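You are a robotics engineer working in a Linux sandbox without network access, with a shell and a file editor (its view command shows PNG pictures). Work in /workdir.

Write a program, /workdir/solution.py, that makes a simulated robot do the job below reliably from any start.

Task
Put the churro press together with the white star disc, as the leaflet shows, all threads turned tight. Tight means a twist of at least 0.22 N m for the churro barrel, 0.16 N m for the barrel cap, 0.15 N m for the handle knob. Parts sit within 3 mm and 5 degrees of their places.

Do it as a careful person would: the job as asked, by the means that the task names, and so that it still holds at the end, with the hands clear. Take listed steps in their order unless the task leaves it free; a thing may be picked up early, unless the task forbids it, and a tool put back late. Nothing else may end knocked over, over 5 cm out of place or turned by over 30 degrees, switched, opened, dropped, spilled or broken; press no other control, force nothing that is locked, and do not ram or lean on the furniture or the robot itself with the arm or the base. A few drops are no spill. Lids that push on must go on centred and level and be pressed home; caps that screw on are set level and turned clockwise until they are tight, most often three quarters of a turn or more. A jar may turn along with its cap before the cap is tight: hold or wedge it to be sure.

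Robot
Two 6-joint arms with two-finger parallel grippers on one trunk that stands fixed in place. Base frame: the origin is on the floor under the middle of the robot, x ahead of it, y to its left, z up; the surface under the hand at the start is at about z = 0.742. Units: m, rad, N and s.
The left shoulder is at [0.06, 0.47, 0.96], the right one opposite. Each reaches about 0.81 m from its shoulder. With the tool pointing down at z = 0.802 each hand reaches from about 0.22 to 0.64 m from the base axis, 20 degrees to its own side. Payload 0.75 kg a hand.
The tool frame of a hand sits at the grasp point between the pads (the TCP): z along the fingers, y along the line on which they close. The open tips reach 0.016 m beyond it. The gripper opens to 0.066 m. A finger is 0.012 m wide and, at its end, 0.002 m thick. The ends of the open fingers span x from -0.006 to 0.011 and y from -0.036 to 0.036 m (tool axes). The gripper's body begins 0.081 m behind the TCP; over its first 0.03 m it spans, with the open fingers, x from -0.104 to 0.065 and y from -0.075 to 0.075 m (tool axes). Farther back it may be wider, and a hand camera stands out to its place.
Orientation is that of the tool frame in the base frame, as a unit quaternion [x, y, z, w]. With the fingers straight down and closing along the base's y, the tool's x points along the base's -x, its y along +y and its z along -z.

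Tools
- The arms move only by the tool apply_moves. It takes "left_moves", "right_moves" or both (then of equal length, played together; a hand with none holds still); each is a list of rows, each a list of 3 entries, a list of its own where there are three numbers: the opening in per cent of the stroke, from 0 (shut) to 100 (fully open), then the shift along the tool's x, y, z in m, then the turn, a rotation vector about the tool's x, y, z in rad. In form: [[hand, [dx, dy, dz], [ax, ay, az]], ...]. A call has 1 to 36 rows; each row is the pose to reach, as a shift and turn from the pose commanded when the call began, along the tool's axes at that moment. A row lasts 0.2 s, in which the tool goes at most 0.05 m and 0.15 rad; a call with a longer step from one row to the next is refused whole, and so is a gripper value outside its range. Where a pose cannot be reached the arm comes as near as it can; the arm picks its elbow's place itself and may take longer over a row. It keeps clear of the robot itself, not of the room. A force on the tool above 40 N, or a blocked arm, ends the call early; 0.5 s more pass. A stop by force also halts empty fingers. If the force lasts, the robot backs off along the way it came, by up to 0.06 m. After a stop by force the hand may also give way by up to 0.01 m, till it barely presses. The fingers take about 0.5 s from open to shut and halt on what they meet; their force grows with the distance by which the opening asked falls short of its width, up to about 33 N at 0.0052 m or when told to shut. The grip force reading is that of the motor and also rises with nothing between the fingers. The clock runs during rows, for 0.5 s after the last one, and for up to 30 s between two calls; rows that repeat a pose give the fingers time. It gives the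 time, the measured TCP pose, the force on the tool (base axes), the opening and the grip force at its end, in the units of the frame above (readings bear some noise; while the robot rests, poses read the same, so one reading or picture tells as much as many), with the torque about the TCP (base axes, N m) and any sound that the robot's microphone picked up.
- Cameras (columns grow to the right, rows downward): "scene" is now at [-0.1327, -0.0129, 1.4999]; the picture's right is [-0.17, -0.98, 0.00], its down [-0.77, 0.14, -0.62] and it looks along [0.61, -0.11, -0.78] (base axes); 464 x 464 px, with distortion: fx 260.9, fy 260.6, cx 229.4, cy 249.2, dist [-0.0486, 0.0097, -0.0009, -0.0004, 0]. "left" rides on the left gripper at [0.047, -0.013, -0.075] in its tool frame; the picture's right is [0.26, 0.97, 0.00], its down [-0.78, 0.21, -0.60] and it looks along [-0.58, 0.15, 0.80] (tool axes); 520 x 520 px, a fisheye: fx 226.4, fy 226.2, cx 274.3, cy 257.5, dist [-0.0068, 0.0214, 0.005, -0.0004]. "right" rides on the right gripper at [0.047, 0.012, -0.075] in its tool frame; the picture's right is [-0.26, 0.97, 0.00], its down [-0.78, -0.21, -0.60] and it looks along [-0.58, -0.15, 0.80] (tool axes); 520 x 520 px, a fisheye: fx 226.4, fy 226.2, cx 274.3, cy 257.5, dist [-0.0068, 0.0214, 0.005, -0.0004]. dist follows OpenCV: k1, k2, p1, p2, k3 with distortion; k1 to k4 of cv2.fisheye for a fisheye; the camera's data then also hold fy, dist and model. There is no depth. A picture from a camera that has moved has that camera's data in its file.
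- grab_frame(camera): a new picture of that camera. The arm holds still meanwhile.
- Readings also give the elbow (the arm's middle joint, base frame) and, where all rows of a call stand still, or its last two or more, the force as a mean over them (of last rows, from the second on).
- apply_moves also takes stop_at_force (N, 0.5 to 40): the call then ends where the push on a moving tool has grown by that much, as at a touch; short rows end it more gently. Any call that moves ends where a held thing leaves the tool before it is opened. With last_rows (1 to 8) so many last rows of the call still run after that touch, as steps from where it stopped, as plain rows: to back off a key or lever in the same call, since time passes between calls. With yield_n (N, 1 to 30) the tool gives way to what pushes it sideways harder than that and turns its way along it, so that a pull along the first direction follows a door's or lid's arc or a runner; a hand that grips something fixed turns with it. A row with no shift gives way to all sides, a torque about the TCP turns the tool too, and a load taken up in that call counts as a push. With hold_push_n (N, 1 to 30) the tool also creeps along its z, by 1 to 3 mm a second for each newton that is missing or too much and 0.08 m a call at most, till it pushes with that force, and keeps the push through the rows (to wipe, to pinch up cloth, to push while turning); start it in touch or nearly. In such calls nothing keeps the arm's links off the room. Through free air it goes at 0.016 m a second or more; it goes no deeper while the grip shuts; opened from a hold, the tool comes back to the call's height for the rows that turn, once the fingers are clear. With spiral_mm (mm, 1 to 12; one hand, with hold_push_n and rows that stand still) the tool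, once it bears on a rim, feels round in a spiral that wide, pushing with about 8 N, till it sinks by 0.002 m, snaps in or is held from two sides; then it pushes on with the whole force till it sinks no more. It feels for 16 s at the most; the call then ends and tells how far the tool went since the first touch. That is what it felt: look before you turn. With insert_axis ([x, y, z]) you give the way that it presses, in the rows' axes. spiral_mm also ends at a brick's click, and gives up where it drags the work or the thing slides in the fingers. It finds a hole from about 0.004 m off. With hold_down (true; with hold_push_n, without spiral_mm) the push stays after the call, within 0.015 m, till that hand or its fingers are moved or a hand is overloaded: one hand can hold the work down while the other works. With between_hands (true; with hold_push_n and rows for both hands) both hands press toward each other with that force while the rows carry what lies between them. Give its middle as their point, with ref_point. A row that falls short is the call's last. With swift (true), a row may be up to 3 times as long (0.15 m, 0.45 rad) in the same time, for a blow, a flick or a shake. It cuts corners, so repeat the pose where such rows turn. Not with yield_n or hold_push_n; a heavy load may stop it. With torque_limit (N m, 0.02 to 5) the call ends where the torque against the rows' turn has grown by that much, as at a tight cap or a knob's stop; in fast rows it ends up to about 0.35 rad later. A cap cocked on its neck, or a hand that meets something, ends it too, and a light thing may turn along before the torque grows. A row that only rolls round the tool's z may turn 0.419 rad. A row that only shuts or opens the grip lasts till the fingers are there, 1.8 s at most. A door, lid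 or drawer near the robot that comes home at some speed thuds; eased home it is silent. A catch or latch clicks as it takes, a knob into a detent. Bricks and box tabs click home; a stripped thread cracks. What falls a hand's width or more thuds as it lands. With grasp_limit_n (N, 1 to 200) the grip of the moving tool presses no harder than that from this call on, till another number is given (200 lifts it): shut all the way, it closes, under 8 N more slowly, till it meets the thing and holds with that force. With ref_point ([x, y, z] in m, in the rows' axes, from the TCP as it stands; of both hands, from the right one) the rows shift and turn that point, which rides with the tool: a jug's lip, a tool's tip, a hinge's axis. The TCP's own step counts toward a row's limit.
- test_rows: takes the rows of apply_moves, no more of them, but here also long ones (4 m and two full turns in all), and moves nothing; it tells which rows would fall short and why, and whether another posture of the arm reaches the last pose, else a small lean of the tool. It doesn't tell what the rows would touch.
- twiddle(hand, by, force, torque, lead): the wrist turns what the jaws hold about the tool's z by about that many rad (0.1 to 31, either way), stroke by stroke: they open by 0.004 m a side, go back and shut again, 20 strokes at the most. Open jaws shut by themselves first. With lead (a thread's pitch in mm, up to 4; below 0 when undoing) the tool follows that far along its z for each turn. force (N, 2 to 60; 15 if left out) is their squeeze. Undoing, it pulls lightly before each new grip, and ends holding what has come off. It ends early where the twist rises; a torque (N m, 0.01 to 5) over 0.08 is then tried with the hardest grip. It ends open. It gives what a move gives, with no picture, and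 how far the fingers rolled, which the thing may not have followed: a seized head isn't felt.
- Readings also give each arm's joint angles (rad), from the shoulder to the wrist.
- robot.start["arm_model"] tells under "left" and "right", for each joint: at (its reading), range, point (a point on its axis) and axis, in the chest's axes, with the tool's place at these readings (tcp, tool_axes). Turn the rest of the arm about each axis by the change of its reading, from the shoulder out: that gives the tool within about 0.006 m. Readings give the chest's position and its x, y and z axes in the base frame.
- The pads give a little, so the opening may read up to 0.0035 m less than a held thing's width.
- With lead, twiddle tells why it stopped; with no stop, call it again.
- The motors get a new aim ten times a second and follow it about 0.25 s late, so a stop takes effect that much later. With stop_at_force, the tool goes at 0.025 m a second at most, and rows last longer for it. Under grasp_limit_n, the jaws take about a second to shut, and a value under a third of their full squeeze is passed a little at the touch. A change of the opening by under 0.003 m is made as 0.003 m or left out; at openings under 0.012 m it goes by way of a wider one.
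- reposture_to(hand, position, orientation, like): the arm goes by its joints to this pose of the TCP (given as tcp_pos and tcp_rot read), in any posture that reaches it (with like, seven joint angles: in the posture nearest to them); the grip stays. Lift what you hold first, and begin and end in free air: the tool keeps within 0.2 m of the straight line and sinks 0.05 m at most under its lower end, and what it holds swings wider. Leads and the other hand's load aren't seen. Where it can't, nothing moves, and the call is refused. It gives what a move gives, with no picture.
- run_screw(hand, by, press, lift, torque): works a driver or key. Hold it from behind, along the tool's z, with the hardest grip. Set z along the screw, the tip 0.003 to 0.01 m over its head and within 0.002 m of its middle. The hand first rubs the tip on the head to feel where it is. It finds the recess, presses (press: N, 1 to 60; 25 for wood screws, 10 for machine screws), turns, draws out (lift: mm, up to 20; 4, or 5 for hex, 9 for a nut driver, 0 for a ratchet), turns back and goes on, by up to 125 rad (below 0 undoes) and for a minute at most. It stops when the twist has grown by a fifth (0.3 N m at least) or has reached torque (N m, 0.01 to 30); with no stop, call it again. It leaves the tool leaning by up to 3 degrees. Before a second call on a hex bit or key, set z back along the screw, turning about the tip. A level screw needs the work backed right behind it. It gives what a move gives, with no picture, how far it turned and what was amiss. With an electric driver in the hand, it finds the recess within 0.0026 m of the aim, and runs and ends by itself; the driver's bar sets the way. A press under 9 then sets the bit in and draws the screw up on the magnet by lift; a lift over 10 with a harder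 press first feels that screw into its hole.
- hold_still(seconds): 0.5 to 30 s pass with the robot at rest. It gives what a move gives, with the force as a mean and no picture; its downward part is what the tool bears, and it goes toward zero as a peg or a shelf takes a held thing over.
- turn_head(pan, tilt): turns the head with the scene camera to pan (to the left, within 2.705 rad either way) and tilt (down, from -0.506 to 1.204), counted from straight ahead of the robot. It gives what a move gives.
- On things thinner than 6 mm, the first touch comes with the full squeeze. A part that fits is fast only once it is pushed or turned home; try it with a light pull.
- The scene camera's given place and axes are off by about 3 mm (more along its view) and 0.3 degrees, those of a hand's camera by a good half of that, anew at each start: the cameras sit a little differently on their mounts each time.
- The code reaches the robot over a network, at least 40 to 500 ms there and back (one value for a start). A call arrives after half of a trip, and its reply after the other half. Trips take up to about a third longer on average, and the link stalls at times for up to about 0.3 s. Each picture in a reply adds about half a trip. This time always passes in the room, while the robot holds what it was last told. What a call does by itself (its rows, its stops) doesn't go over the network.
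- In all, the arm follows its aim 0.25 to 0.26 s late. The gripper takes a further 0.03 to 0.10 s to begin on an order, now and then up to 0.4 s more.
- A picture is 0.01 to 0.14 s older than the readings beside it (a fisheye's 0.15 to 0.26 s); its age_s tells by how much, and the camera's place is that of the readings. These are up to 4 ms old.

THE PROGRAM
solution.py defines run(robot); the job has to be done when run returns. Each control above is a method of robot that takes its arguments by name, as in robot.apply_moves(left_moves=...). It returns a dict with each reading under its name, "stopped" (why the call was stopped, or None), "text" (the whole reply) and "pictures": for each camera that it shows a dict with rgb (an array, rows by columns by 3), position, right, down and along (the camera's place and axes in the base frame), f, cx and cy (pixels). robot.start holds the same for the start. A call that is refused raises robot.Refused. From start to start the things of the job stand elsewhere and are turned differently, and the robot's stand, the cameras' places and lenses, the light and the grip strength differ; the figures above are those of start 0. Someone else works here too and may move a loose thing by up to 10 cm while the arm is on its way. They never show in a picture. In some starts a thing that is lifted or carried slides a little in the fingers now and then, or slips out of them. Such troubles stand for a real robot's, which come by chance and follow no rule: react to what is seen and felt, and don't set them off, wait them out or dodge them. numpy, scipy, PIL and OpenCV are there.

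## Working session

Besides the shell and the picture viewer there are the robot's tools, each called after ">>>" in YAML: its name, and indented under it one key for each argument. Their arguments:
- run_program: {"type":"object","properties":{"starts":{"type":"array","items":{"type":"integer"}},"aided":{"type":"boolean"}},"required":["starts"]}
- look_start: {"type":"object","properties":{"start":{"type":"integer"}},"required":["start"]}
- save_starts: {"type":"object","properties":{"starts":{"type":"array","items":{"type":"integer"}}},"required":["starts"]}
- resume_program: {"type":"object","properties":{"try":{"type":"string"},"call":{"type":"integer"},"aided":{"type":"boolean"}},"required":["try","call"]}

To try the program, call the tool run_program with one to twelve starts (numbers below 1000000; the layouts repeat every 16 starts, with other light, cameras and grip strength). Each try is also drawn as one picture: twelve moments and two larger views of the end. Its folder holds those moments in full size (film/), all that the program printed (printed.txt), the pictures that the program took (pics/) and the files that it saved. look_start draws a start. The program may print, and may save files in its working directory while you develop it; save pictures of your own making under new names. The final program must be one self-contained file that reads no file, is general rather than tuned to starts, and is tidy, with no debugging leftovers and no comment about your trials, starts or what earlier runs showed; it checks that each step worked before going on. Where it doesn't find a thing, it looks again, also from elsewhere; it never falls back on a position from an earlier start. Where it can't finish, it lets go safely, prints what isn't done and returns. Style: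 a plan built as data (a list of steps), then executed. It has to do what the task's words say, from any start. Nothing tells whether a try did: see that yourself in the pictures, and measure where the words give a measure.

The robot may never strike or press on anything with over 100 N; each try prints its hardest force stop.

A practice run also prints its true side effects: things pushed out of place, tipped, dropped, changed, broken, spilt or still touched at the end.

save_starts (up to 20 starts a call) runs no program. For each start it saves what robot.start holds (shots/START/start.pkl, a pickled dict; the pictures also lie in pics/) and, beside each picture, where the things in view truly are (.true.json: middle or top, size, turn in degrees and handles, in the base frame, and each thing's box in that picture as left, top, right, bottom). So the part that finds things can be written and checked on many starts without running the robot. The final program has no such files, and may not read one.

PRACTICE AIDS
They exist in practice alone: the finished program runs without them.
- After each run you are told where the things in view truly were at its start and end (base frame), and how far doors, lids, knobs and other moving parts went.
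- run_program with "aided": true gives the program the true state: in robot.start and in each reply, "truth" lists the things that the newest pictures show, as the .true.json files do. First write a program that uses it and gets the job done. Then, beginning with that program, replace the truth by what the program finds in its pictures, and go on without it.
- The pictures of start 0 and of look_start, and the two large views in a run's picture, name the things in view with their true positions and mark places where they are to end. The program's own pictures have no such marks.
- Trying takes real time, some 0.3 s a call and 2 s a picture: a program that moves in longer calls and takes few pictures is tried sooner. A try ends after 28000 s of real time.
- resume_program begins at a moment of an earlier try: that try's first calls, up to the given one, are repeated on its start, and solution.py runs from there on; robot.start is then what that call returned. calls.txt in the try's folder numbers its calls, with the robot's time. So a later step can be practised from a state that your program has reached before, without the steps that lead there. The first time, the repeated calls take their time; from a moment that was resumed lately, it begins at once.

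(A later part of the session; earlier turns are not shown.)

```bash
cd /workdir && cat src/d_motion.py src/e_grasps.py
```

```text
# ---------------------------------------------------------------- moving

STRAIGHTEST = 0.42  # the elbow's reading at which the arm is taken to be stretched
LEAST_STEP = MM * np.array([2, 4, 4, 3, 3, 3])  # a joint that breaks loose jumps about this far
STIFFNESS = np.array([130, 300, 230, 55, 55, 9.5])  # of the joints, in N m per rad
DECK_EDGE = np.array([0.15, 0.9])  # x and z of the front edge of the deck that bears the arms
OTHER = dict(zip(SIDES, SIDES[::-1]))


class Halt(Setback):
    """A move ended early."""


class Arm:
    """Moves one arm along joint paths, aiming beyond them by as much as its soft joints will lag."""

    def __init__(self, robot, world, side):
        self.robot, self.world, self.side = robot, world, side
        self.lags = MM * np.array([[2.5, 4.1, 2.6, 2.5, 4, 2], [-2.5, 0.7, 0.4, -2.5, -2, -2]])  # falling, rising
        self.gape = STROKE
        self.reply = robot.start
        self.rest()

    @property
    def q(self):
        return self.world.joints[self.side]

    @property
    def tool(self):
        return self.world.pose(self.side)

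    @property
    def opening(self):
        return self.world.opening[self.side]

    def call(self, control, **arguments):
        self.reply = getattr(self.robot, control)(**arguments)
        self.world.read(self.reply)
        return self.reply["stopped"]

    @staticmethod
    def load(q):
        return 1 + abs(burden(q)) * (0, 1, 1, 0, 0, 0)

    def lag(self, q, rising):
        return np.where(rising, self.lags[1], self.lags[0]) * self.load(q)

    def rest_lag(self, q):
        """The lag at which friction bears nothing, so that the arm does not creep."""
        return self.lags.mean(0) * self.load(q)

    def swing_to(self, aim):
        """Commands a posture joint by joint. Tells whether the robot agreed."""
        pose = links(self.side, aim)[2]
        try:
            self.call("reposture_to", hand=self.side, position=pose[:3, 3].tolist(), like=np.insert(aim, 2, 0).tolist(),
                      orientation=Rotation.from_matrix(pose[:3, :3]).as_quat().tolist())
        except self.robot.Refused:
            return False
        self.aim = aim.copy()
        return True

    def rest(self):
        """Commands the posture that the arm is in, whatever was commanded before."""
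        if not self.swing_to(self.q - self.rest_lag(self.q)):
            self.aim = self.q.copy()  # after a stop, the measured pose is the commanded one

    def ease(self):
        """Stops pressing."""
        self.play([self.q - self.rest_lag(self.q)])

    def rows(self, aims):
        back = inverse(links(self.side, self.aim)[2])
        steps = [gap(np.eye(4), back @ links(self.side, aim)[2]) for aim in aims]
        return [[100 * self.gape / STROKE, step[:3].tolist(), step[3:].tolist()] for step in steps]

    def between(self, start, end, stride, swing):
        """Postures from one to another, so close that the tool goes and turns no more than that in each."""
        for count in itertools.count(1):
            path = np.linspace(start, end, count + 1)
            poses = [links(self.side, q)[2] for q in path]
            steps = map(gap, poses, poses[1:])
            if all(norm(step[:3]) < stride and norm(step[3:]) < swing for step in steps):
                return list(path[1:])

    def play(self, aims, **options):
        """Commands these postures in turn. Rows cannot steer a wrist that is straight, so that is done by joints."""
        aims = [np.clip(aim, JOINT_LOW + 0.005, JOINT_HIGH - 0.005) for aim in aims]
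        aims = [q for start, end in zip([self.aim] + aims, aims) for q in self.between(start, end, 48 * MM, 0.145)]
        for straight, run in itertools.groupby(aims, lambda aim: abs(aim[4]) < 0.12):
            run = list(run)
            if straight and not options and self.swing_to(run[-1]):
                continue
            for batch in (run[first:first + 36] for first in range(0, len(run), 36)):
                stopped = self.call("apply_moves", **{self.side + "_moves": self.rows(batch)}, **options)
                self.aim = batch[-1]
                if stopped or abs(self.q - self.aim).max() > 0.3:
                    self.rest()
                    raise Halt(f"the {self.side} arm fell short: {stopped or 'it took another posture'}")

    def follow(self, path, free=True):
        """Moves through these joint readings. In free air, it learns from how far it falls short."""
        aims, last, lag, run = [], self.q, self.q - self.aim, np.zeros(6)
        for q in path:
            step = q - last
            run = np.where(step * run < 0, step, run + step)
            lag = np.where(abs(run) > 1e-3, self.lag(q, run > 0), lag)
            aims.append(q - lag)
            last = q
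        self.play(aims + aims[-1:] * 2 + [last - self.rest_lag(last)] * free)
        seen = (self.q - aims[-1]) / self.load(self.q)
        for j, trust in ((1, 0.3), (2, 0.1)):
            if free and abs(run[j]) > 0.02:
                self.lags[int(run[j] > 0), j] += trust * np.clip(seen[j] - self.lags[int(run[j] > 0), j], -MM, MM)

    def pressing(self, q, force):
        """The aim at which the tool, stopped at that posture, presses straight down with that force."""
        give = -force * slope(lambda x: links(self.side, x)[2], q, range(6))[2] / STIFFNESS
        return q + give - np.where(abs(give) > 0.002, self.lag(q, give > 0), self.rest_lag(q))

    def twist(self):
        """The torque against a clockwise turn."""
        return self.reply[self.side + "_torque"][2]

    def grip(self, gape, force=200):
        self.gape = float(np.clip(gape, 0, STROKE))
        self.play([self.aim] * 4, grasp_limit_n=force)

    def nearest(self, tool, like):
        """The posture for a tool pose, drawn in towards the shoulder if it is out of reach."""
        for _ in range(150):
            found = self.world.postures(self.side, tool)
            if found and found[0][2] > STRAIGHTEST:
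                q = min(found, key=lambda q: norm(wrap(q - like)))
                return np.clip(like + wrap(q - like), JOINT_LOW, JOINT_HIGH)
            tool = shift(*2 * MM * unit((sided(self.side, SHOULDER) - tool)[:2, 3] + HAND * tool[:2, 2])) @ tool
        return like

    def line(self, q, tool, stride):
        """The postures on the straight way from one posture to a tool pose."""
        start = self.world.tool(self.side, q)
        twist, path = gap(start, tool), [q]
        count = int(max(norm(twist[:3]), 0.1 * norm(twist[3:])) / stride) + 1
        for k in range(count):
            path.append(self.nearest(nudged(start, twist * (k + 1) / count), path[-1]))
        return path[1:]

    def glide(self, tool, stride=6 * MM, free=True):
        self.follow(self.line(self.q, tool, stride), free)

    def roll_to(self, angle):
        self.play([np.r_[self.aim[:5], angle]] * 2)

    def travel(self, goal):
        """Goes to a posture by the shortest of some detours that keeps clear of everything."""
        clearance, start = Clearance(self.world, self.side), self.q
        ends = [(self.world.tool(self.side, q), clearance.room(q, self.opening)) for q in (start, goal)]

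        def detours(q):
            tool = self.world.tool(self.side, q)
            inward = unit((sided(self.side, SHOULDER) - tool)[:2, 3])
            return [[]] + [[self.nearest(shift(z=up) @ tool, q), self.nearest(shift(*back * inward, up) @ tool, q)]
                           for back, up in ((0, 0.04), (0, 0.1), (0, 0.17), (0, 0.24), (0.1, 0.03), (0.1, 0.3))]

        def length(way):
            return norm(np.diff(way, axis=0) * (3, 3, 2, 1, 1, 0.3)).sum()

        best = (-np.inf, None)
        for way in sorted(([start, *out, *back[::-1], goal] for out in detours(start) for back in detours(goal)),
                          key=length):
            path = [q for a, b in zip(way, way[1:]) if norm(a - b) for q in self.between(a, b, 25 * MM, 0.12)]
            spare = 0.0
            for q in path:
                tool = self.world.tool(self.side, q)
                wanted = min([25 * MM] + [room - MM + 0.25 * norm((tool - end)[:3, 3]) for end, room in ends])
                spare = min(spare, clearance.room(q, self.opening) - wanted)
                if spare <= best[0]:
                    break
            else:
                best = (spare, path)
            if spare >= 0:
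                break
        if best[0] < -15 * MM:
            raise Setback(f"the {self.side} arm finds no clear way")
        self.follow(best[1] or [goal])

    def settle(self, tool, point=(0, 0, 0), within=0.7 * MM, height=3 * MM, askew=1.1 * DEG):
        """Brings a point of the tool frame to its place. Joints that stick are moved only if they must."""
        scale = np.array([within, within, height, askew, askew, askew])

        def place(q):
            return self.world.tool(self.side, q) @ shift(*point)

        for _ in range(12):
            error = gap(place(self.q), tool @ shift(*point)) / scale
            if max(norm(error[:2]), abs(error[2]), norm(error[3:])) < 1:
                return True
            effect = slope(place, self.q, range(6)) / scale[:, None]
            choices = []
            for used in itertools.product((0, 1), repeat=6):
                step = np.linalg.lstsq(effect * used, error, rcond=1e-3)[0] * used
                scatter = np.where(abs(step) < LEAST_STEP, 1, 0.35) * LEAST_STEP * used
                choices.append((norm(effect @ step - error) ** 2 + ((effect * scatter) ** 2).sum() * 0.15, step))
            step = min(choices[1:], key=lambda choice: choice[0])[1]
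            self.follow(self.between(self.q, self.q + step, 3 * MM, 0.03))
        return False


class Clearance:
    """Tells how much room an arm has among the things on the table."""

    def __init__(self, world, side, without=(), alone=False):
        self.world, self.side = world, side
        held = world.borne(side)
        standing = [name for name in world.present() if name not in (*held, *without, "board")]
        self.things = cKDTree(np.vstack([world.clutter, (9, 9, 9)]
                                        + [carry(world.pose(name), KINDS[name].shape.skin) for name in standing]))
        self.load = np.vstack([np.zeros((0, 3))]
                              + [carry(world.relative(name, side), KINDS[name].shape.hull) for name in held])
        self.other = None if alone else world.balls(OTHER[side], world.joints[OTHER[side]], world.opening[OTHER[side]])

    def rooms(self, centres, radii):
        """For each ball, its distance from the things and the robot, and its height above the ground."""
        rooms = np.minimum(self.things.query(centres, distance_upper_bound=0.1)[0],
                           norm(np.maximum(centres[:, ::2] - DECK_EDGE, 0)))
        if self.other:
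            rooms = np.minimum(rooms, (cdist(centres, self.other[0]) - self.other[1]).min(1))
        return rooms - radii, centres[:, 2] - radii - self.world.ground(centres, radii)

    def room(self, q, opening):
        centres, radii = self.world.balls(self.side, q, opening)
        centres = np.vstack([centres, carry(self.world.tool(self.side, q), self.load)])
        return np.min(self.rooms(centres, np.r_[radii, np.full(len(self.load), 2 * MM)]))
# ---------------------------------------------------------------- choosing grasps

FINGERTIP = MM * np.array([(-2, 0, 16), (8.3, 0, 17.2)])
FINGERS = 2 * len(FINGER_BALLS)
REGRASP_COST = 6.0


@dataclass(frozen=True)
class Hold:
    """A way to hold a part: the jaws close across its axis, against which the tool is tilted."""
    side: str
    tilt: float
    height: float
    aside: float = 0.0
    along: float = 0.0

    def pad(self, kind):
        """The point of the tool frame that takes the part. A shallow grip uses the fingertip's lower corner."""
        corner = max(5.5 * MM - kind.bite, 0) * np.clip(self.tilt / (30 * DEG), -1, 1)
        return np.array([3 * MM - corner if self.tilt else MM, 0, FINGERTIP[0, 2] - kind.bite])

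    def grasp(self, kind):
        """The tool's pose in the part's frame, but for the turn about the part's axis."""
        return shift(self.along, self.aside, self.height) @ DOWN @ turn("y", self.tilt) @ shift(*-self.pad(kind))


@dataclass
class Stance:
    """How an arm stands to a part."""
    cost: float
    tool: np.ndarray
    q: np.ndarray


def holds(name):
    kind = KINDS[name]
    return [Hold(side, tilt * DEG, height, aside) for side in SIDES for tilt in range(-165, 181, 15)
            for height in kind.grips for aside in {kind.wall, -kind.wall}]


def strain(q):
    """How awkward a posture is."""
    spare = np.minimum(q - JOINT_LOW, (JOINT_HIGH - q) * (1, 4, 1, 1, 1, 1)).min()
    if spare < 0.1 or q[2] < STRAIGHTEST + 0.03 or abs(q[3]) > 1.75 or abs(q[4]) < 0.2:
        return np.inf
    return (ramp(spare, 0.4, 0.1) + ramp(q[2], 0.8, STRAIGHTEST) + ramp(abs(q[4]), 0.5, 0.2) + 0.5 * (q[4] < 0)
            + 0.5 * q[3] ** 2 + 0.03 * q[5] ** 2)


def easiest(world, side, tool):
    """The strain and the posture in which a tool pose is best reached."""
    return min([(strain(q), q) for q in world.postures(side, tool)], key=lambda each: each[0], default=(np.inf, None))


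def stances(clearance, name, pose, grasp, lift=0.0, every=None):
    """The ways in which an arm can have that grasp on a part at that pose and as much higher, the best first."""
    world, side, kind = clearance.world, clearance.side, KINDS[name]
    opening, ground, found = min(kind.width + 16 * MM, STROKE), world.ground(pose[:3, 3]), []
    tips = np.vstack([FINGERTIP + (0, way * opening / 2, 0) for way in (1, -1)])
    for spin in np.arange(0, 6.28, every or kind.symmetry or 15 * DEG):
        tool = pose @ turn("z", spin) @ grasp
        too_low = ground - carry(tool, tips)[:, 2].min()
        if tool[2, 2] > 0.05 or too_low > 7 * MM:
            continue
        tool = tool @ shift(z=max(too_low, 0) / tool[2, 2]) if abs(tool[2, 1]) > 0.1 else shift(z=max(too_low, 0)) @ tool
        cost, q = easiest(world, side, tool)
        if lift and cost < np.inf:
            cost = max(cost, easiest(world, side, shift(z=lift) @ tool)[0])
        if cost == np.inf:
            continue
        centres, radii = world.balls(side, q, opening)
        rooms, heights = clearance.rooms(centres, radii)
        own = cdist(centres[FINGERS:], carry(pose, kind.shape.hull)).min(1) - radii[FINGERS:]
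        room = min(rooms[:FINGERS].min() + 4 * MM, rooms[FINGERS:].min(), heights[FINGERS:].min(), own.min() + 8 * MM,
                   clearance.rooms(centres + standoff(tool), radii)[0].min())
        if room > 7 * MM and heights.min() > -5 * MM:
            cost += 3 * ramp(room, 25 * MM, 7 * MM) ** 2 + 1.5 * (1 + tool[2, 2]) + 10 * tool[2, 1] ** 2
            found.append(Stance(cost, tool, q))
    return sorted(found, key=lambda stance: stance.cost)


def standoff(tool):
    """From where the tool comes to a grasp."""
    return 45 * MM * unit(0.5 * UP - tool[:3, 2])


def options(world, name, pose, among=None, lift=0.0, without=()):
    """The best stance for each hold that is possible on a part at that pose."""
    clearances = {side: Clearance(world, side, (name, *without), alone=True) for side in SIDES}
    found = {hold: stances(clearances[hold.side], name, pose, hold.grasp(KINDS[name]), lift)
             for hold in among or holds(name)}
    return {hold: ways[0] for hold, ways in found.items() if ways}


def free_spots(world, name, radius, allowed, ideal):
    """Bare spots of the table with that much room around them: the best first, and well apart."""
    bare = np.zeros(GRID.shape[:2], bool)
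    bare[tuple(np.round((world.bare - GRID[0, 0]) / CELL).astype(int).T)] = True
    things = [carry(world.pose(other), KINDS[other].shape.skin) for other in world.present() if other != name]
    things = np.vstack(things + [world.clutter, (9, 9, 9)])
    spots, rooms = GRID[bare], CELL * ndimage.distance_transform_edt(np.pad(bare, 1))[1:-1, 1:-1][bare] + 5 * MM
    rooms = np.minimum(rooms, cKDTree(things[:, :2]).query(spots)[0]) - radius
    from_tall = cKDTree(things[things[:, 2] > world.height() + 0.065, :2]).query(spots)[0]
    costs = norm(spots - ideal) + 0.15 * ramp(rooms, 0.04, 0) + 0.1 * ramp(from_tall, 0.15, 0.05)
    costs[(rooms < 8 * MM) | ~allowed(spots) | (world.ground(spots) > world.height())] = np.inf
    while costs.min() < np.inf:
        spot = spots[costs.argmin()]
        costs[norm(spots - spot) < 0.05] = np.inf
        yield spot


def route(world, name, wanted, ideal):
    """How to take a part so as to get one of the wanted holds on it in the end.

    Gives the hold, its stance, and the pose in which to set the part down for a new hold (None if none is needed)."""
    kind = KINDS[name]
    here = options(world, name, world.pose(name))
    onward = {hold: (stance.cost, None) for hold, stance in wanted.items()}

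    def best(choices):
        costs = {hold: choices[hold].cost + onward[hold][0] for hold in choices if hold in onward}
        return min(costs.items(), key=lambda each: each[1], default=(None, np.inf))

    stations = []
    for tilt in dict.fromkeys((0, *kind.rests[:2])):
        rest = kind.resting(tilt)
        radius = norm(carry(rest, kind.shape.hull)[:, :2]).max()
        period = 2 * np.pi if abs(np.cos(tilt)) < 0.9 else kind.symmetry
        for spot in itertools.islice(free_spots(world, name, radius, lambda spots: spots[:, 0] > 0.27, ideal), 7):
            if best(here)[1] < (REGRASP_COST + 3 if tilt == 0 else 4 * REGRASP_COST):
                break
            for angle in np.arange(0, period or 0.1, 45 * DEG):
                pose = shift(*spot, world.height()) @ turn("z", angle) @ rest
                stations.append((pose, options(world, name, pose)))
            for pose, choices in stations * 2:
                further = REGRASP_COST + best(choices)[1]
                for hold, stance in choices.items():
                    if stance.cost + further < onward.get(hold, (np.inf,))[0]:
                        onward[hold] = (stance.cost + further, pose)
    hold = best(here)[0]
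    if hold is None:
        raise Setback(f"no hand can take the {name} as it lies")
    return hold, here[hold], onward[hold][1]
```

```bash
cd /workdir && cat src/f_handling.py src/g_assembly.py; cat exp/c.py exp/a.py
```

```text
# ---------------------------------------------------------------- handling

PARKED = postures("right", shift(0.25, -0.52, 1.08) @ DOWN)[0]
WORKPLACE = np.array([0.34, -0.08])
SEEN = 0.45  # the share of an outline that has to show


class Workshop:
    """The robot at its table: looks, takes parts and sets them down."""

    def __init__(self, robot):
        self.robot, self.world = robot, World()
        self.world.read(robot.start)
        self.arms = {side: Arm(robot, self.world, side) for side in SIDES}

    def snap(self, camera):
        picture = self.world.picture(camera, self.robot.grab_frame(camera=camera)["pictures"][camera])
        if camera in SIDES and self.arms[camera].gape and self.world.pose(camera)[2, 2] < -0.8:
            self.world.learn_mount(picture)
        return picture

    def look(self, camera, names=None):
        return self.world.learn(self.snap(camera), names)

    def park(self, side):
        if abs(self.arms[side].q - PARKED)[:3].max() > 0.1:
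            self.arms[side].travel(PARKED)

    def holder(self, name):
        return self.arms[self.world.root(name)]

    def clasps(self, arm, name):
        """Whether the fingers are as far apart as that part is wide."""
        return -4.5 * MM < arm.opening - KINDS[name].width < 3 * MM

    def confirm(self, side, name):
        if self.look(side).get(name, 0) < SEEN:
            raise Setback(f"the {name} is not where it should be")

    def pick(self, name, hold, lift=35 * MM):
        world, arm, kind = self.world, self.arms[hold.side], KINDS[name]
        self.park(OTHER[hold.side])
        ways = stances(Clearance(world, hold.side, (name,)), name, world.pose(name), hold.grasp(kind))
        if not ways:
            raise Setback(f"there is no room to take the {name}")
        arm.gape = min(kind.width + (12 if kind.wall else 22) * MM, STROKE)
        away, grasp = standoff(ways[0].tool), inverse(world.pose(name)) @ ways[0].tool
        arm.travel(arm.nearest(shift(*away) @ ways[0].tool, ways[0].q))
        for share in (0.45, 0):
            world.unsettle(name, 2 * MM)
            self.confirm(hold.side, name)
            tool = shift(*share * away) @ world.pose(name) @ grasp
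            arm.glide(tool)
        arm.settle(tool, within=1.2 * MM, height=max(MM, kind.bite / 3))
        arm.grip(0, 10 if kind.wall else 200)
        if not self.clasps(arm, name):
            raise Setback(f"the fingers missed the {name}")
        pose = world.relative(name, hold.side)
        world.put(name, hold.side, arm.tool @ shift(y=-carry(pose, (0, 0, hold.height))[1] - hold.aside) @ pose)
        world.loosen(name, (MM, 0.4 * MM, MM), np.array([1.5, 3, 1.5]) * (3 if kind.wall else 1) * DEG, hold.pad(kind))
        arm.glide(shift(z=lift) @ arm.tool)
        self.confirm(hold.side, name)

    def let_go(self, name, by=8 * MM):
        self.holder(name).grip(KINDS[name].width + 2 * by)

    def hover(self, name, pose, lift, without=(), every=15 * DEG):
        """Brings a held part to that height above a pose. Gives the pose, turned about its axis as suits the arm."""
        arm = self.holder(name)
        grasp = inverse(self.world.relative(name, arm.side))
        ways = stances(Clearance(self.world, arm.side, without, alone=True), name, pose, grasp, lift, every)
        if not ways:
            raise Setback(f"the {name} cannot be brought to its place as it is held")
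        arm.travel(arm.nearest(shift(z=lift) @ ways[0].tool, ways[0].q))
        return ways[0].tool @ inverse(grasp)

    def tool_for(self, name, pose):
        return pose @ inverse(self.world.relative(name, self.world.root(name)))

    def set_down(self, name, pose):
        world, arm = self.world, self.holder(name)
        level = pose[2, 3] - world.height()
        pose = self.hover(name, pose, 25 * MM)
        self.confirm(arm.side, name)
        pose[2, 3] = world.height() + level
        arm.glide(shift(z=-3 * MM) @ self.tool_for(name, pose), 3 * MM, free=False)
        pose[:2, 3] = world.pose(name)[:2, 3]
        arm.ease()
        self.let_go(name)
        world.lay(name, pose, 2 * MM)
        arm.glide(shift(*standoff(arm.tool)) @ arm.tool)
        self.confirm(arm.side, name)

    def fetch(self, name, wanted):
        """Gets a part into one of the wanted holds, setting it down on the way if need be."""
        for _ in range(5):
            hold, _, station = route(self.world, name, wanted, WORKPLACE)
            self.pick(name, hold)
            if station is None:
                return
            self.set_down(name, station)
# ---------------------------------------------------------------- assembling

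@dataclass(frozen=True)
class Seat:
    """Where a part goes. Heights are those of its underside, on the axis of the part named."""
    base: str
    gates: tuple            # (part, height) of each opening that it has to meet, from the top down
    rest: float             # where it stops when it is only pushed
    tilts: tuple = None     # the range of holds in which either hand may bring it; None for the right, from above


@dataclass(frozen=True)
class Thread:
    home: float
    pitch: float
    tight: float
    counter: str            # the part that the left hand holds against the turn
    grip: float             # how high on the part the right fingertips come


SEATS = {
    "star disc": Seat("foot", (("foot", 35.7 * MM),), 18 * MM, (-46 * DEG, 46 * DEG)),
    "ring": Seat("foot", (("foot", 35.7 * MM),), 23.6 * MM, (-46 * DEG, 46 * DEG)),
    "barrel": Seat("foot", (("foot", 35.7 * MM),), 33.8 * MM),
    "plunger": Seat("barrel", (("barrel", 120 * MM),), 0.5 * MM, (-46 * DEG, 91 * DEG)),
    "cap": Seat("barrel", (("plunger", 172.7 * MM), ("barrel", 120 * MM)), 118.8 * MM),
    "handle": Seat("plunger", (("plunger", 172.7 * MM),), 147 * MM),
    "knob": Seat("plunger", (("plunger", 172.7 * MM),), 171 * MM),
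}
THREADS = {
    "barrel": Thread(26.7 * MM, 3 * MM, 0.22, "foot", 104 * MM),
    "cap": Thread(112.8 * MM, 3 * MM, 0.16, "barrel", 1 * MM),
    "knob": Thread(161.3 * MM, 2 * MM, 0.15, "handle", 5 * MM),
}
COUNTER_HOLDS = {
    "foot": [Hold("left", tilt * DEG, 28 * MM) for tilt in (-60, -63)],
    "barrel": [Hold("left", -90 * DEG, height * MM) for height in (55, 70)],
    "handle": [Hold("left", tilt * DEG, 6 * MM, along=36 * MM) for tilt in (80, 90)],
}
SPARE_TORQUE = 0.16  # what the friction of wrist and thread may take from the twist that is read
GAP = 5 * MM         # how far above an opening a part is lined up


class Job(Workshop):
    """The steps of the leaflet. The right hand turns; the left hand holds against it."""

    def __init__(self, robot):
        super().__init__(robot)
        self.fitted, self.steadied = set(), None

    def press(self):
        return ["foot"] + self.world.borne("foot")

    def above(self, base, height, like=np.eye(4)):
        """The level pose at some height on a part's axis."""
        return shift(*carry(self.world.pose(base), (0, 0, height))) @ turn("z", heading(like))

    def watch(self, side, name):
        """Looks at a part and the press with a hand's camera, and with that of the hand that holds the press."""
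        self.world.let_slide("foot", MM)
        names = list({name, *self.press()})
        if self.steadied == "handle":
            self.look("left", names)
        support = self.look(side, names)
        if support.get(name, 0) < SEEN:
            raise Setback(f"the {name} is not where it should be")

    # ---- putting parts on

    def bring(self, name):
        """Fetches a part and holds it over its place."""
        world, seat = self.world, SEATS[name]
        top = self.above(*seat.gates[0], world.pose(seat.base))
        low = top if seat.base == "foot" else self.above(seat.base, seat.rest, top)
        lift = (top - low)[2, 3] + 22 * MM
        among = ([hold for hold in holds(name) if seat.tilts[0] < hold.tilt < seat.tilts[1]] if seat.tilts
                 else [Hold("right", 0, KINDS[name].grips[0])])
        if world.root(name) not in SIDES:
            self.release()
            self.fetch(name, options(world, name, low, among, lift, self.press()))
        return self.hover(name, low, lift, self.press(), 90 * DEG if KINDS[name].symmetry else 15 * DEG)

    def line_up(self, name, like, base, height):
        """Centres a held part at some height on the axis of another."""
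        world, arm = self.world, self.holder(name)
        arm.glide(self.tool_for(name, self.above(base, height + 2 * MM, like)), 3 * MM)
        for _ in range(6):
            self.watch(arm.side, name)
            goal = self.above(base, height, like)
            off = gap(goal, world.pose(name))
            if norm(off[:2]) < 0.7 * MM and abs(off[2]) < 2 * MM and norm(off[3:5]) < 2 * DEG:
                return
            arm.settle(self.tool_for(name, goal), world.relative(name, arm.side)[:3, 3], 0.5 * MM, 1.5 * MM)

    def sink(self, name, pose):
        """Lowers a held part towards a pose until it is stopped. Gives how far above the pose it then is."""
        arm = self.holder(name)

        def left():
            return (self.world.pose(name) - pose)[2, 3]

        start = left()
        while left() > -8 * MM:
            before = left()
            step = 15 * MM if 18 * MM < before < start - 40 * MM else 6 * MM
            arm.glide(self.tool_for(name, shift(z=before - step) @ pose), step / 3, free=False)
            if left() > before - step / 3:
                arm.play([arm.pressing(arm.q, 8)] * 3)
                if left() > before - step / 2:
                    break
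        return left()

    def drop_in(self, name):
        """Lays a flat part into the foot."""
        world, seat = self.world, SEATS[name]
        like, arm = self.bring(name), self.holder(name)
        world.let_slide("foot", 2 * MM)
        self.watch(arm.side, name)
        self.line_up(name, like, "foot", seat.gates[0][1] + 4 * MM)
        self.let_go(name, 3 * MM)
        self.leave(name, seat.rest)
        arm.glide(shift(z=25 * MM) @ arm.tool)
        self.check_seated(arm.side, name, seat.rest)

    def leave(self, name, height):
        base = SEATS[name].base
        self.world.put(name, base, self.above(base, height, self.world.pose(name)))
        self.world.loosen(name, (MM, MM, 1.5 * MM), np.array([1.5, 1.5, 3 * bool(KINDS[name].symmetry)]) * DEG)

    def check_seated(self, side, name, height):
        self.watch(side, name)
        pose = self.world.relative(name, SEATS[name].base)
        if norm(pose[:2, 3]) > 2.5 * MM or pose[2, 3] > height + 3 * MM or lean(pose) > 5 * DEG:
            self.fitted.discard(name)
            raise Setback(f"the {name} does not sit in its place")
        self.fitted.add(name)

    def put_on(self, name):
        """Pushes a part onto its seat, and gives it a first turn if it has a thread."""
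        world, seat, thread = self.world, SEATS[name], THREADS.get(name)
        like, arm = self.bring(name), self.holder(name)
        if thread:
            if thread.counter != "foot":
                self.steady(thread.counter)
            first, last = self.free_roll(arm.q, arm.nearest(self.tool_for(name, self.above(seat.base, seat.rest, like)), arm.q))
            like = turn("z", arm.q[5] - first) @ like
            arm.roll_to(first)
        world.let_slide("foot", 2 * MM)
        self.watch(arm.side, name)
        for gate, following in zip(seat.gates, seat.gates[1:] + (None,)):
            self.line_up(name, like, gate[0], gate[1] + GAP)
            if following:
                arm.glide(shift(z=-40 * MM) @ arm.tool, 2 * MM, free=False)
                world.unsettle(gate[0], 3 * MM)
        short = self.sink(name, self.above(seat.base, seat.rest, like))
        log("short", short * 1e3, F(arm), tr(name))
        if short > 7 * MM:
            raise Setback(f"the {name} stopped {short / MM:.0f} mm short of its place")
        height = seat.rest
        if thread:
            self.stroke(name, last)
            height = max(thread.home, height - thread.pitch * (arm.q[5] - first) / (2 * np.pi))
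        arm.ease()
        self.let_go(name)
        self.leave(name, height)
        self.check_seated(arm.side, name, height)
        if not thread:
            self.withdraw(arm)

    def withdraw(self, arm):
        arm.glide(arm.tool @ shift(z=-75 * MM), 12 * MM)

    # ---- holding against the turn

    def steady(self, name):
        """Takes a part of the press with the left hand."""
        world, arm = self.world, self.arms["left"]
        if self.steadied == name:
            return
        ways = options(world, name, world.pose(name), COUNTER_HOLDS[name], without=self.press())
        if not ways:
            raise Setback(f"there is no room to hold the {name}")
        way = min(ways.values(), key=lambda stance: stance.cost)
        offset = shift(*-world.pose(name)[:3, 3]) @ way.tool
        arm.gape = min(KINDS[name].width + 22 * MM, STROKE)
        arm.travel(arm.nearest(way.tool @ shift(z=-60 * MM), way.q))
        for back in (30 * MM, 0):
            self.look("left", self.press())
            arm.glide(shift(*world.pose(name)[:3, 3]) @ offset @ shift(z=-back))
        arm.settle(shift(*world.pose(name)[:3, 3]) @ offset, within=1.2 * MM)
        arm.grip(0)
        self.steadied = name
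        if not self.clasps(arm, name):
            raise Setback(f"the left fingers missed the {name}")

    def release(self):
        if self.steadied:
            arm = self.arms["left"]
            arm.ease()
            arm.grip(KINDS[self.steadied].width + 22 * MM)
            self.steadied = None
            self.withdraw(arm)
            self.world.let_slide("foot", 2 * MM)

    # ---- turning

    def free_roll(self, *postures):
        """The widest range in which the right wrist can roll at these postures."""
        arm, clearance = self.arms["right"], Clearance(self.world, "right", self.press())
        clearance.load = clearance.load[:0]
        angles = np.arange(-2.8, 2.81, 0.05)
        rooms = np.array([min(clearance.room(np.r_[q[:5], angle], min(arm.opening + 8 * MM, STROKE)) for q in postures) for angle in angles])
        runs, _ = ndimage.label(rooms > min(12 * MM, rooms.max() - 11 * MM))
        free = angles[runs == 1 + np.bincount(runs)[1:].argmax()]
        log("roll", free[0], free[-1], rooms.min(), rooms.max())
        return free[0], free[-1]

    def astride(self, name, height, roll):
        """The right arm's posture with its fingertips around a part of the press."""
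        q = self.arms["right"].nearest(self.above(name, height + FINGERTIP[0, 2]) @ DOWN, PARKED)
        return np.r_[q[:5], roll]

    def stroke(self, name, last):
        """Turns the part in the right hand until the wrist is at that angle. Tells whether it has become tight."""
        arm, thread = self.arms["right"], THREADS[name]
        start, axis, force = arm.tool, self.above(name, 0), 4 if self.steadied else 14
        first = arm.q[5]

        def aim(angle):
            screwed = turn("z", first - angle) @ shift(z=thread.pitch * (first - angle) / (2 * np.pi))
            return arm.pressing(arm.nearest(axis @ screwed @ inverse(axis) @ start, np.r_[arm.q[:5], angle]), force)

        while arm.q[5] < last - 0.1:
            if last - first > 0.8:
                try:
                    arm.play([aim(arm.q[5])] * 2 + [aim(angle) for angle in np.arange(last, arm.q[5], -0.08)[::-1]],
                             torque_limit=0.15)
                    log("run", F(arm), tr(name), tr("foot"))
                    return False
                except Halt:
                    if not self.steadied:
                        return True
            twists = [0.0]
            while len(twists) < 6 or max(twists[-3:]) > 0.15:
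                if arm.aim[5] > last:
                    return False
                arm.roll_to(arm.aim[5] + (0.05 if twists[-1] < thread.tight else 0.025))
                twists.append(arm.twist())
                log("twist", F(arm), tr(name), tr(thread.counter))
                if min(twists[-2:]) > thread.tight + SPARE_TORQUE:
                    return True
        return False

    def screw(self, name, until):
        """Turns a part of the press, stroke by stroke, until it is tight or has come down to that height."""
        world, arm, seat, thread = self.world, self.arms["right"], SEATS[name], THREADS[name]
        gape = KINDS[name].width + 10 * MM
        arm.grip(gape)
        first, last = self.free_roll(self.astride(name, thread.grip, 0))
        if norm((arm.tool - world.tool("right", self.astride(name, thread.grip, 0)))[:3, 3]) > 30 * MM:
            arm.travel(self.astride(name, thread.grip + 75 * MM, (first + last) / 2))
            self.watch("right", name)
            arm.glide(world.tool("right", self.astride(name, thread.grip, arm.q[5])))
        turns = (seat.rest - thread.home) / thread.pitch + 1.5
        for _ in range(int(2 * np.pi * turns / (last - first)) + 1):
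            arm.glide(world.tool("right", self.astride(name, thread.grip, arm.q[5])))
            arm.roll_to(first)
            arm.settle(world.tool("right", self.astride(name, thread.grip, first)), within=MM, height=2 * MM)
            arm.grip(0)
            if not self.clasps(arm, name):
                raise Setback(f"the fingers missed the {name}")
            tight = self.stroke(name, last)
            arm.ease()
            arm.grip(gape)
            world.placed[name][2, 3] -= thread.pitch * (arm.q[5] - first) / (2 * np.pi) / 2
            world.loosen(name, (0, 0, 2 * MM), (0, 0, 0))
            world.let_slide("foot", 2 * MM)
            self.watch("right", name)
            log("depth", world.relative(name, seat.base)[:3, 3] * 1e3, tr(name), tr(seat.base))
            if tight or world.relative(name, seat.base)[2, 3] < until:
                return self.withdraw(arm)
        self.fitted.discard(name)
        raise Setback(f"the {name} does not draw tight")

    def run_down(self, name):
        self.screw(name, THREADS[name].home + 0.3 * MM)

    def tighten(self, name):
        self.steady(THREADS[name].counter)
        self.screw(name, -np.inf)
        self.release()
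        self.check_seated("right", name, THREADS[name].home)

    def square_up(self, name):
        """Turns the plunger's square so that the handle will point at the left hand."""
        world, arm = self.world, self.arms["right"]
        arm.travel(self.astride(name, SQUARE[0] + 45 * MM, 0))
        arm.grip(24 * MM)
        world.unsettle(name, 2 * MM)
        self.watch("right", "cap")
        arm.glide(world.tool("right", self.astride(name, SQUARE[0] + 4 * MM, 0)) @ shift(-2 * MM))
        for _ in range(4):
            arm.grip(0)
            flat = arm.opening < 2 * SQUARE_HALF
            log("square", arm.opening, heading(arm.tool) / DEG, tr(name))
            arm.grip(22 * MM)
            if flat:
                world.placed[name] = world.placed[name] @ turn("z", heading(arm.tool) - heading(world.pose(name)))
                return self.withdraw(arm)
            arm.roll_to(arm.q[5] + 0.7)
        raise Setback("the fingers do not find the flats of the plunger's square")
def main(robot):
    s=seeded(robot,Job); w=s.world; a=s.arms['right']; b=s.arms['left']; s.fitted=set(); s.steadied=None
    s.put_on('handle'); log(tr('handle'),tr('plunger')); mark('handle',s)
    s.bring('knob'); mark('over knob',s)
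    s.put_on('knob'); mark('knob on',s)
def main(robot):
    s=seeded(robot,Workshop); w=s.world
    ok=lambda p:(norm(p-(.06,-.47))<.54)&(norm(p-(.06,.47))<.72)&(p[...,0]>.3)
    if not ok(w.pose('foot')[:2,3]):
        A=shift(*next(free_spots(w,'foot',.036,ok,np.array([.36,-.08]))),w.height())
        s.fetch('foot',options(w,'foot',A)); s.set_down('foot',A); mark('foot',s)
    for n in ('star disc','ring'):
        top=lambda: shift(*w.pose('foot')[:2,3],w.height()+.0357)
        a=s.fetch(n,options(w,n,top(),lift=.02,without=('foot',))); log(tr(n))
        p=s.hover(n,top(),.02,('foot',)); R=turn('z',heading(p)); w.let_slide('foot',.002); s.look(a.side,[n,'foot'])
        for z in(.008,.0035,.0035,.0035):
            t=s.tool_for(n,shift(z=z)@top()@R); n0=Spy.n; log('settle',a.settle(t,height=.0012),Spy.n-n0); w.let_slide('foot',.001); s.look(a.side,[n,'foot']); g=gap(top()@R,w.pose(n))*U; log('off',g,tr(n),tr('foot'))
            if z<.005 and norm(g[:2])<.8: break
        mark('over '+n,s)
        s.let_go(n,.003); w.put(n,'foot',shift(z=-.018 if n!='ring' else -.0125)@top()); w.loosen(n,[.001]*3,[.02]*3)
        a.glide(shift(z=.03)@a.tool); s.look(a.side); log(tr(n),tr('foot')); mark('done '+n,s)
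    n='barrel'
    a=s.fetch(n,options(w,n,shift(z=-.015)@top(),[Hold('right',0,.1)],.03,('foot',)))
    p=s.hover(n,top(),.02,('foot',)); s.look(a.side); mark('over barrel',s)
```

```bash
cd /workdir; cat dev/lib.py dev/see.py dev/t3.py; ls runs | tail -5; ls shots/0 shots/0/pics
```

```text
import glob,pickle,json,sys,os,time
os.environ['OMP_NUM_THREADS']='1'; os.environ['OPENBLAS_NUM_THREADS']='1'
for f in sorted(glob.glob('/workdir/src/*.py')): exec(compile(open(f).read(),f,'exec'))
np.set_printoptions(suppress=True,linewidth=200,precision=3)
from cam import sheet
TN={'board':'disc board','ribbon disc':'ribbon disc','star disc':'star disc','ring':'sealing ring','foot':'churro press foot','barrel':'churro barrel','plunger':'plunger','cap':'barrel cap','handle':'cross handle','knob':'handle knob'}
def overlay(w,pic,S=2):
    im=cv2.resize(pic.shot['rgb'],None,fx=S,fy=S,interpolation=cv2.INTER_CUBIC); im[cv2.resize(pic.clear,None,fx=S,fy=S)<.5]//=2
    poses={n:w.pose(n) for n in w.bearer if n not in w.missing}
    for n in poses:
        o=w.outline(pic,n,poses)
        for u,p in zip(o.pixels,o.plain): cv2.circle(im,tuple(((u+.5)*S-.5).round().astype(int)),0 if S<3 else 1,(255,0,255) if p else (0,255,255),-1)
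    return im
def truth(s):
    T={}
    for c in ['scene','left','right']:
        for t in json.load(open(f'/workdir/shots/{s}/pics/000_{c}.true.json'))['things']: T[t['name']]=t
    return T
def errs(w,T): return {n:((carry(w.pose(n),KINDS[n].shape.middle)-T[TN[n]]['centre'])*1e3).round(1).tolist() for n in w.bearer if TN[n] in T}
def setstate(w,st):
    for s in SIDES: w.joints[s]=np.delete(st[s+'_joint angles'],2); w.opening[s]=st[s+'_opening']
def tpose(n,t,floor):
    k=KINDS[n]; yaw=t['yaw']*DEG
    if n=='board': yaw+=np.pi/2
    R=turn('z',yaw)@turn('y',t['tilt']*DEG); return shift(*t['centre'])@R@shift(*-k.shape.middle)
def tworld(s):
    w=World(); w.read(pickle.load(open(f'/workdir/shots/{s}/start.pkl','rb'))); T=truth(s); h=T['disc board']['foot_top_z'][0]; w.state[0]=h-TABLE_HEIGHT
    for n in KINDS:
        if TN[n] in T: w.lay(n,tpose(n,T[TN[n]],h),.001)
    w.bare=GRID[(GRID[...,0]>.22)&(GRID[...,0]<.62)&(GRID[...,1]>-.3)&(GRID[...,1]<.3)]
    return w
import zlib
def rundir(r): return sorted(glob.glob(f'/workdir/runs/{r}*'))[0]
def shots(r): return {s['n']:s for s in pickle.load(open(rundir(r)+'/shots.pkl','rb'))}
def load(r,s):
    w=World(); w.__dict__.update(pickle.loads(zlib.decompress(s['world'])))
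    return w,w.picture(s['camera'],dict(s['shot'],rgb=cv2.imdecode(s['png'],1)))
def log(*a): print(*a)
U=np.array([1e3]*3+[1/DEG]*3)
class Fake:
    def __getattr__(s,k): raise AttributeError(k)
def marked(r,m):
    a,b,c=pickle.loads(zlib.decompress(pickle.load(open(rundir(r)+'/marks.pkl','rb'))[m][1])); w=World(); w.__dict__.update(b); return w
"""see.py run n[:part] ... : overlay after learning (part: zoom on it, raw beside it)"""
from lib import *
r=sys.argv[1]; S=shots(r); ims=[]
for a in sys.argv[2:]:
    n,_,part=a.partition(':'); w,p=load(r,S[int(n)]); res=w.learn(p); print(n,p.camera,{k:round(v,2) for k,v in res.items()})
    if part:
        part=[k for k in KINDS if k.startswith(part)][0]; u=p.project(carry(w.pose(part),KINDS[part].shape.hull)); c=(u.min(0)+u.max(0))/2; h=np.clip((u.max(0)-u.min(0)).max()*.7,35,250); Z=int(np.clip(round(260/h),1,7)); k=260
        c=np.clip((c*Z).astype(int),k,p.clear.shape[0]*Z-k)
        for im in (cv2.resize(p.shot['rgb'],None,fx=Z,fy=Z,interpolation=cv2.INTER_CUBIC),overlay(w,p,Z)): ims.append(im[c[1]-k:c[1]+k,c[0]-k:c[0]+k])
    else: ims.append(overlay(w,p,2)[:800,60:1040])
sheet(ims,min(len(ims),4 if part else 2))
from lib import *
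SEAT={'star disc':(.04,0.01),'ring':(.04,.01),'barrel':(.021,.03),'plunger':(.11,.04),'cap':(.13,.08),'handle':(.173,.04),'knob':(.187,.03)}
for s in map(int,sys.argv[1:]):
    w=tworld(s); out=[]; t0=time.time()
    A=next(free_spots(w,'foot',.036,lambda p:(norm(p-(.06,-.47))<.55)&(norm(p-(.06,.47))<.72)&(p[:,0]>.3),np.array([.36,-.08])),None)
    if A is None: print(s,'no spot'); continue
    w.lay('foot',shift(*A,w.height()),.001)
    for n,(z,lift) in SEAT.items():
        among=[h for h in holds(n) if n in('star disc','ring','plunger') or (h.side=='right' and h.tilt==0 and h.height==KINDS[n].grips[0])]
        want=options(w,n,shift(*A,w.height()+z),among,lift,('foot',)); o=n+':'
        for k in range(4):
            try: h,st,p=route(w,n,want,np.array([.36,-.05]))
            except Setback as e: o+=f'FAIL({len(want)})'; break
            o+=f'{h.side[0]}{h.tilt/DEG:.0f}/{h.height*1e3:.0f}({st.cost:.1f})' if n=='barrel' else f'{h.side[0]}{h.tilt/DEG:.0f}({st.cost:.1f})'
            if p is None: break
            w.lay(n,p,.001); o+='>'
        w.missing.add(n); out.append(o)
    print(s,A,' '.join(out),round(time.time()-t0))
023_start8
024_start8
025_start8
026_start8
027_start8
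shots/0:
pics
start.pkl

shots/0/pics:
000_left.json
000_left.png
000_left.true.json
000_right.json
000_right.png
000_right.true.json
000_scene.json
000_scene.png
000_scene.true.json
```

```bash
cd /workdir && X='boar|ribb' W=240 ./lg 027 | tail -30; ls runs/027_start8 runs/027_start8/film | head -40
```

```text
455 = 0.0211 handle [0.346, 0.025, 0.777] yaw -119.0 tilt 0
457 see r h735.5 cap:0.90[-3 -5 3] foot:0.83[-2 -5 2] hand:0.62[-2 -3 2] barr:1.00[-2 -5 1]
457 LINE_UP handle plunger
459 see r h735.5 cap:0.88[-3 -5 3] foot:0.84[-2 -5 2] hand:0.52[-3 -3 2]
467 see r h735.5 cap:0.85[-3 -5 3] foot:0.86[-2 -5 2] hand:0.54[-2 -4 2] barr:1.00[-2 -5 1]
467 = [-0.08 0.23 -0.68 -0.11 -0.2 -0.03] handle [0.338, -0.148, 0.946] yaw -96.0 tilt 3 plunger [0.339, -0.147, 0.848] yaw 85.0 tilt 0
474 short 2.8682993997618533 F [ 0.22 1.16 13.28 -0.04 0.03 -0.01]  lag [ -0. -25. -14. 1. -1. 0.] handle [0.34, -0.146, 0.919] yaw -96.0 tilt 3
476 CHECK_SEATED right handle
477 see r h735.5 cap:0.87[-3 -5 2] plun:0.67[-2 -4 2] foot:0.77[-2 -5 2] hand:0.63[-2 -3 -1] barr:1.00[-2 -5 1]
477 = [-0.16 -0.84 0.8 ] handle [0.339, -0.147, 0.919] yaw -96.0 tilt 0 plunger [0.339, -0.147, 0.848] yaw 85.0 tilt 0
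478 handle [0.339, -0.147, 0.919] yaw -96.0 tilt 0 plunger [0.339, -0.147, 0.848] yaw 85.0 tilt 0
478 MARK handle
478 Traceback (most recent call last):
 File "solution.py", line 1598, in run
 try: main(SPY)
 ~~~~^^^^^
 File "solution.py", line 1648, in main
 s.bring('knob'); mark('over knob',s)
 ~~~~~~~^^^^^^^^
 File "solution.py", line 1319, in bring
 self.fetch(name, options(world, name, low, among, lift, self.press()))
 ~~~~~~~~~~^^^^^^^^^^^^^^^^^^^^^^^^^^^^^^^^^^^^^^^^^^^^^^^^^^^^^^^^^^^^
 File "solution.py", line 1233, in fetch
 hold, _, station = route(self.world, name, wanted, WORKPLACE)
 ~~~~~^^^^^^^^^^^^^^^^^^^^^^^^^^^^^^^^^^^^^
 File "solution.py", line 1133, in route
 raise Setback(f"no hand can take the {name} as it lies")
<run_path>.Setback: no hand can take the knob as it lies

478 cpu 9.717644325
runs/027_start8:
calls.pkl
calls.txt
film
film.png
log.txt
marks.pkl
pics
printed.txt
shots.pkl
solution.py

runs/027_start8/film:
00_807s.png
01_807s.png
02_850s.png
03_850s.png
04_850s.png
05_850s.png
06_895s.png
07_895s.png
08_895s.png
09_895s.png
10_921s.png
11_921s.png
```

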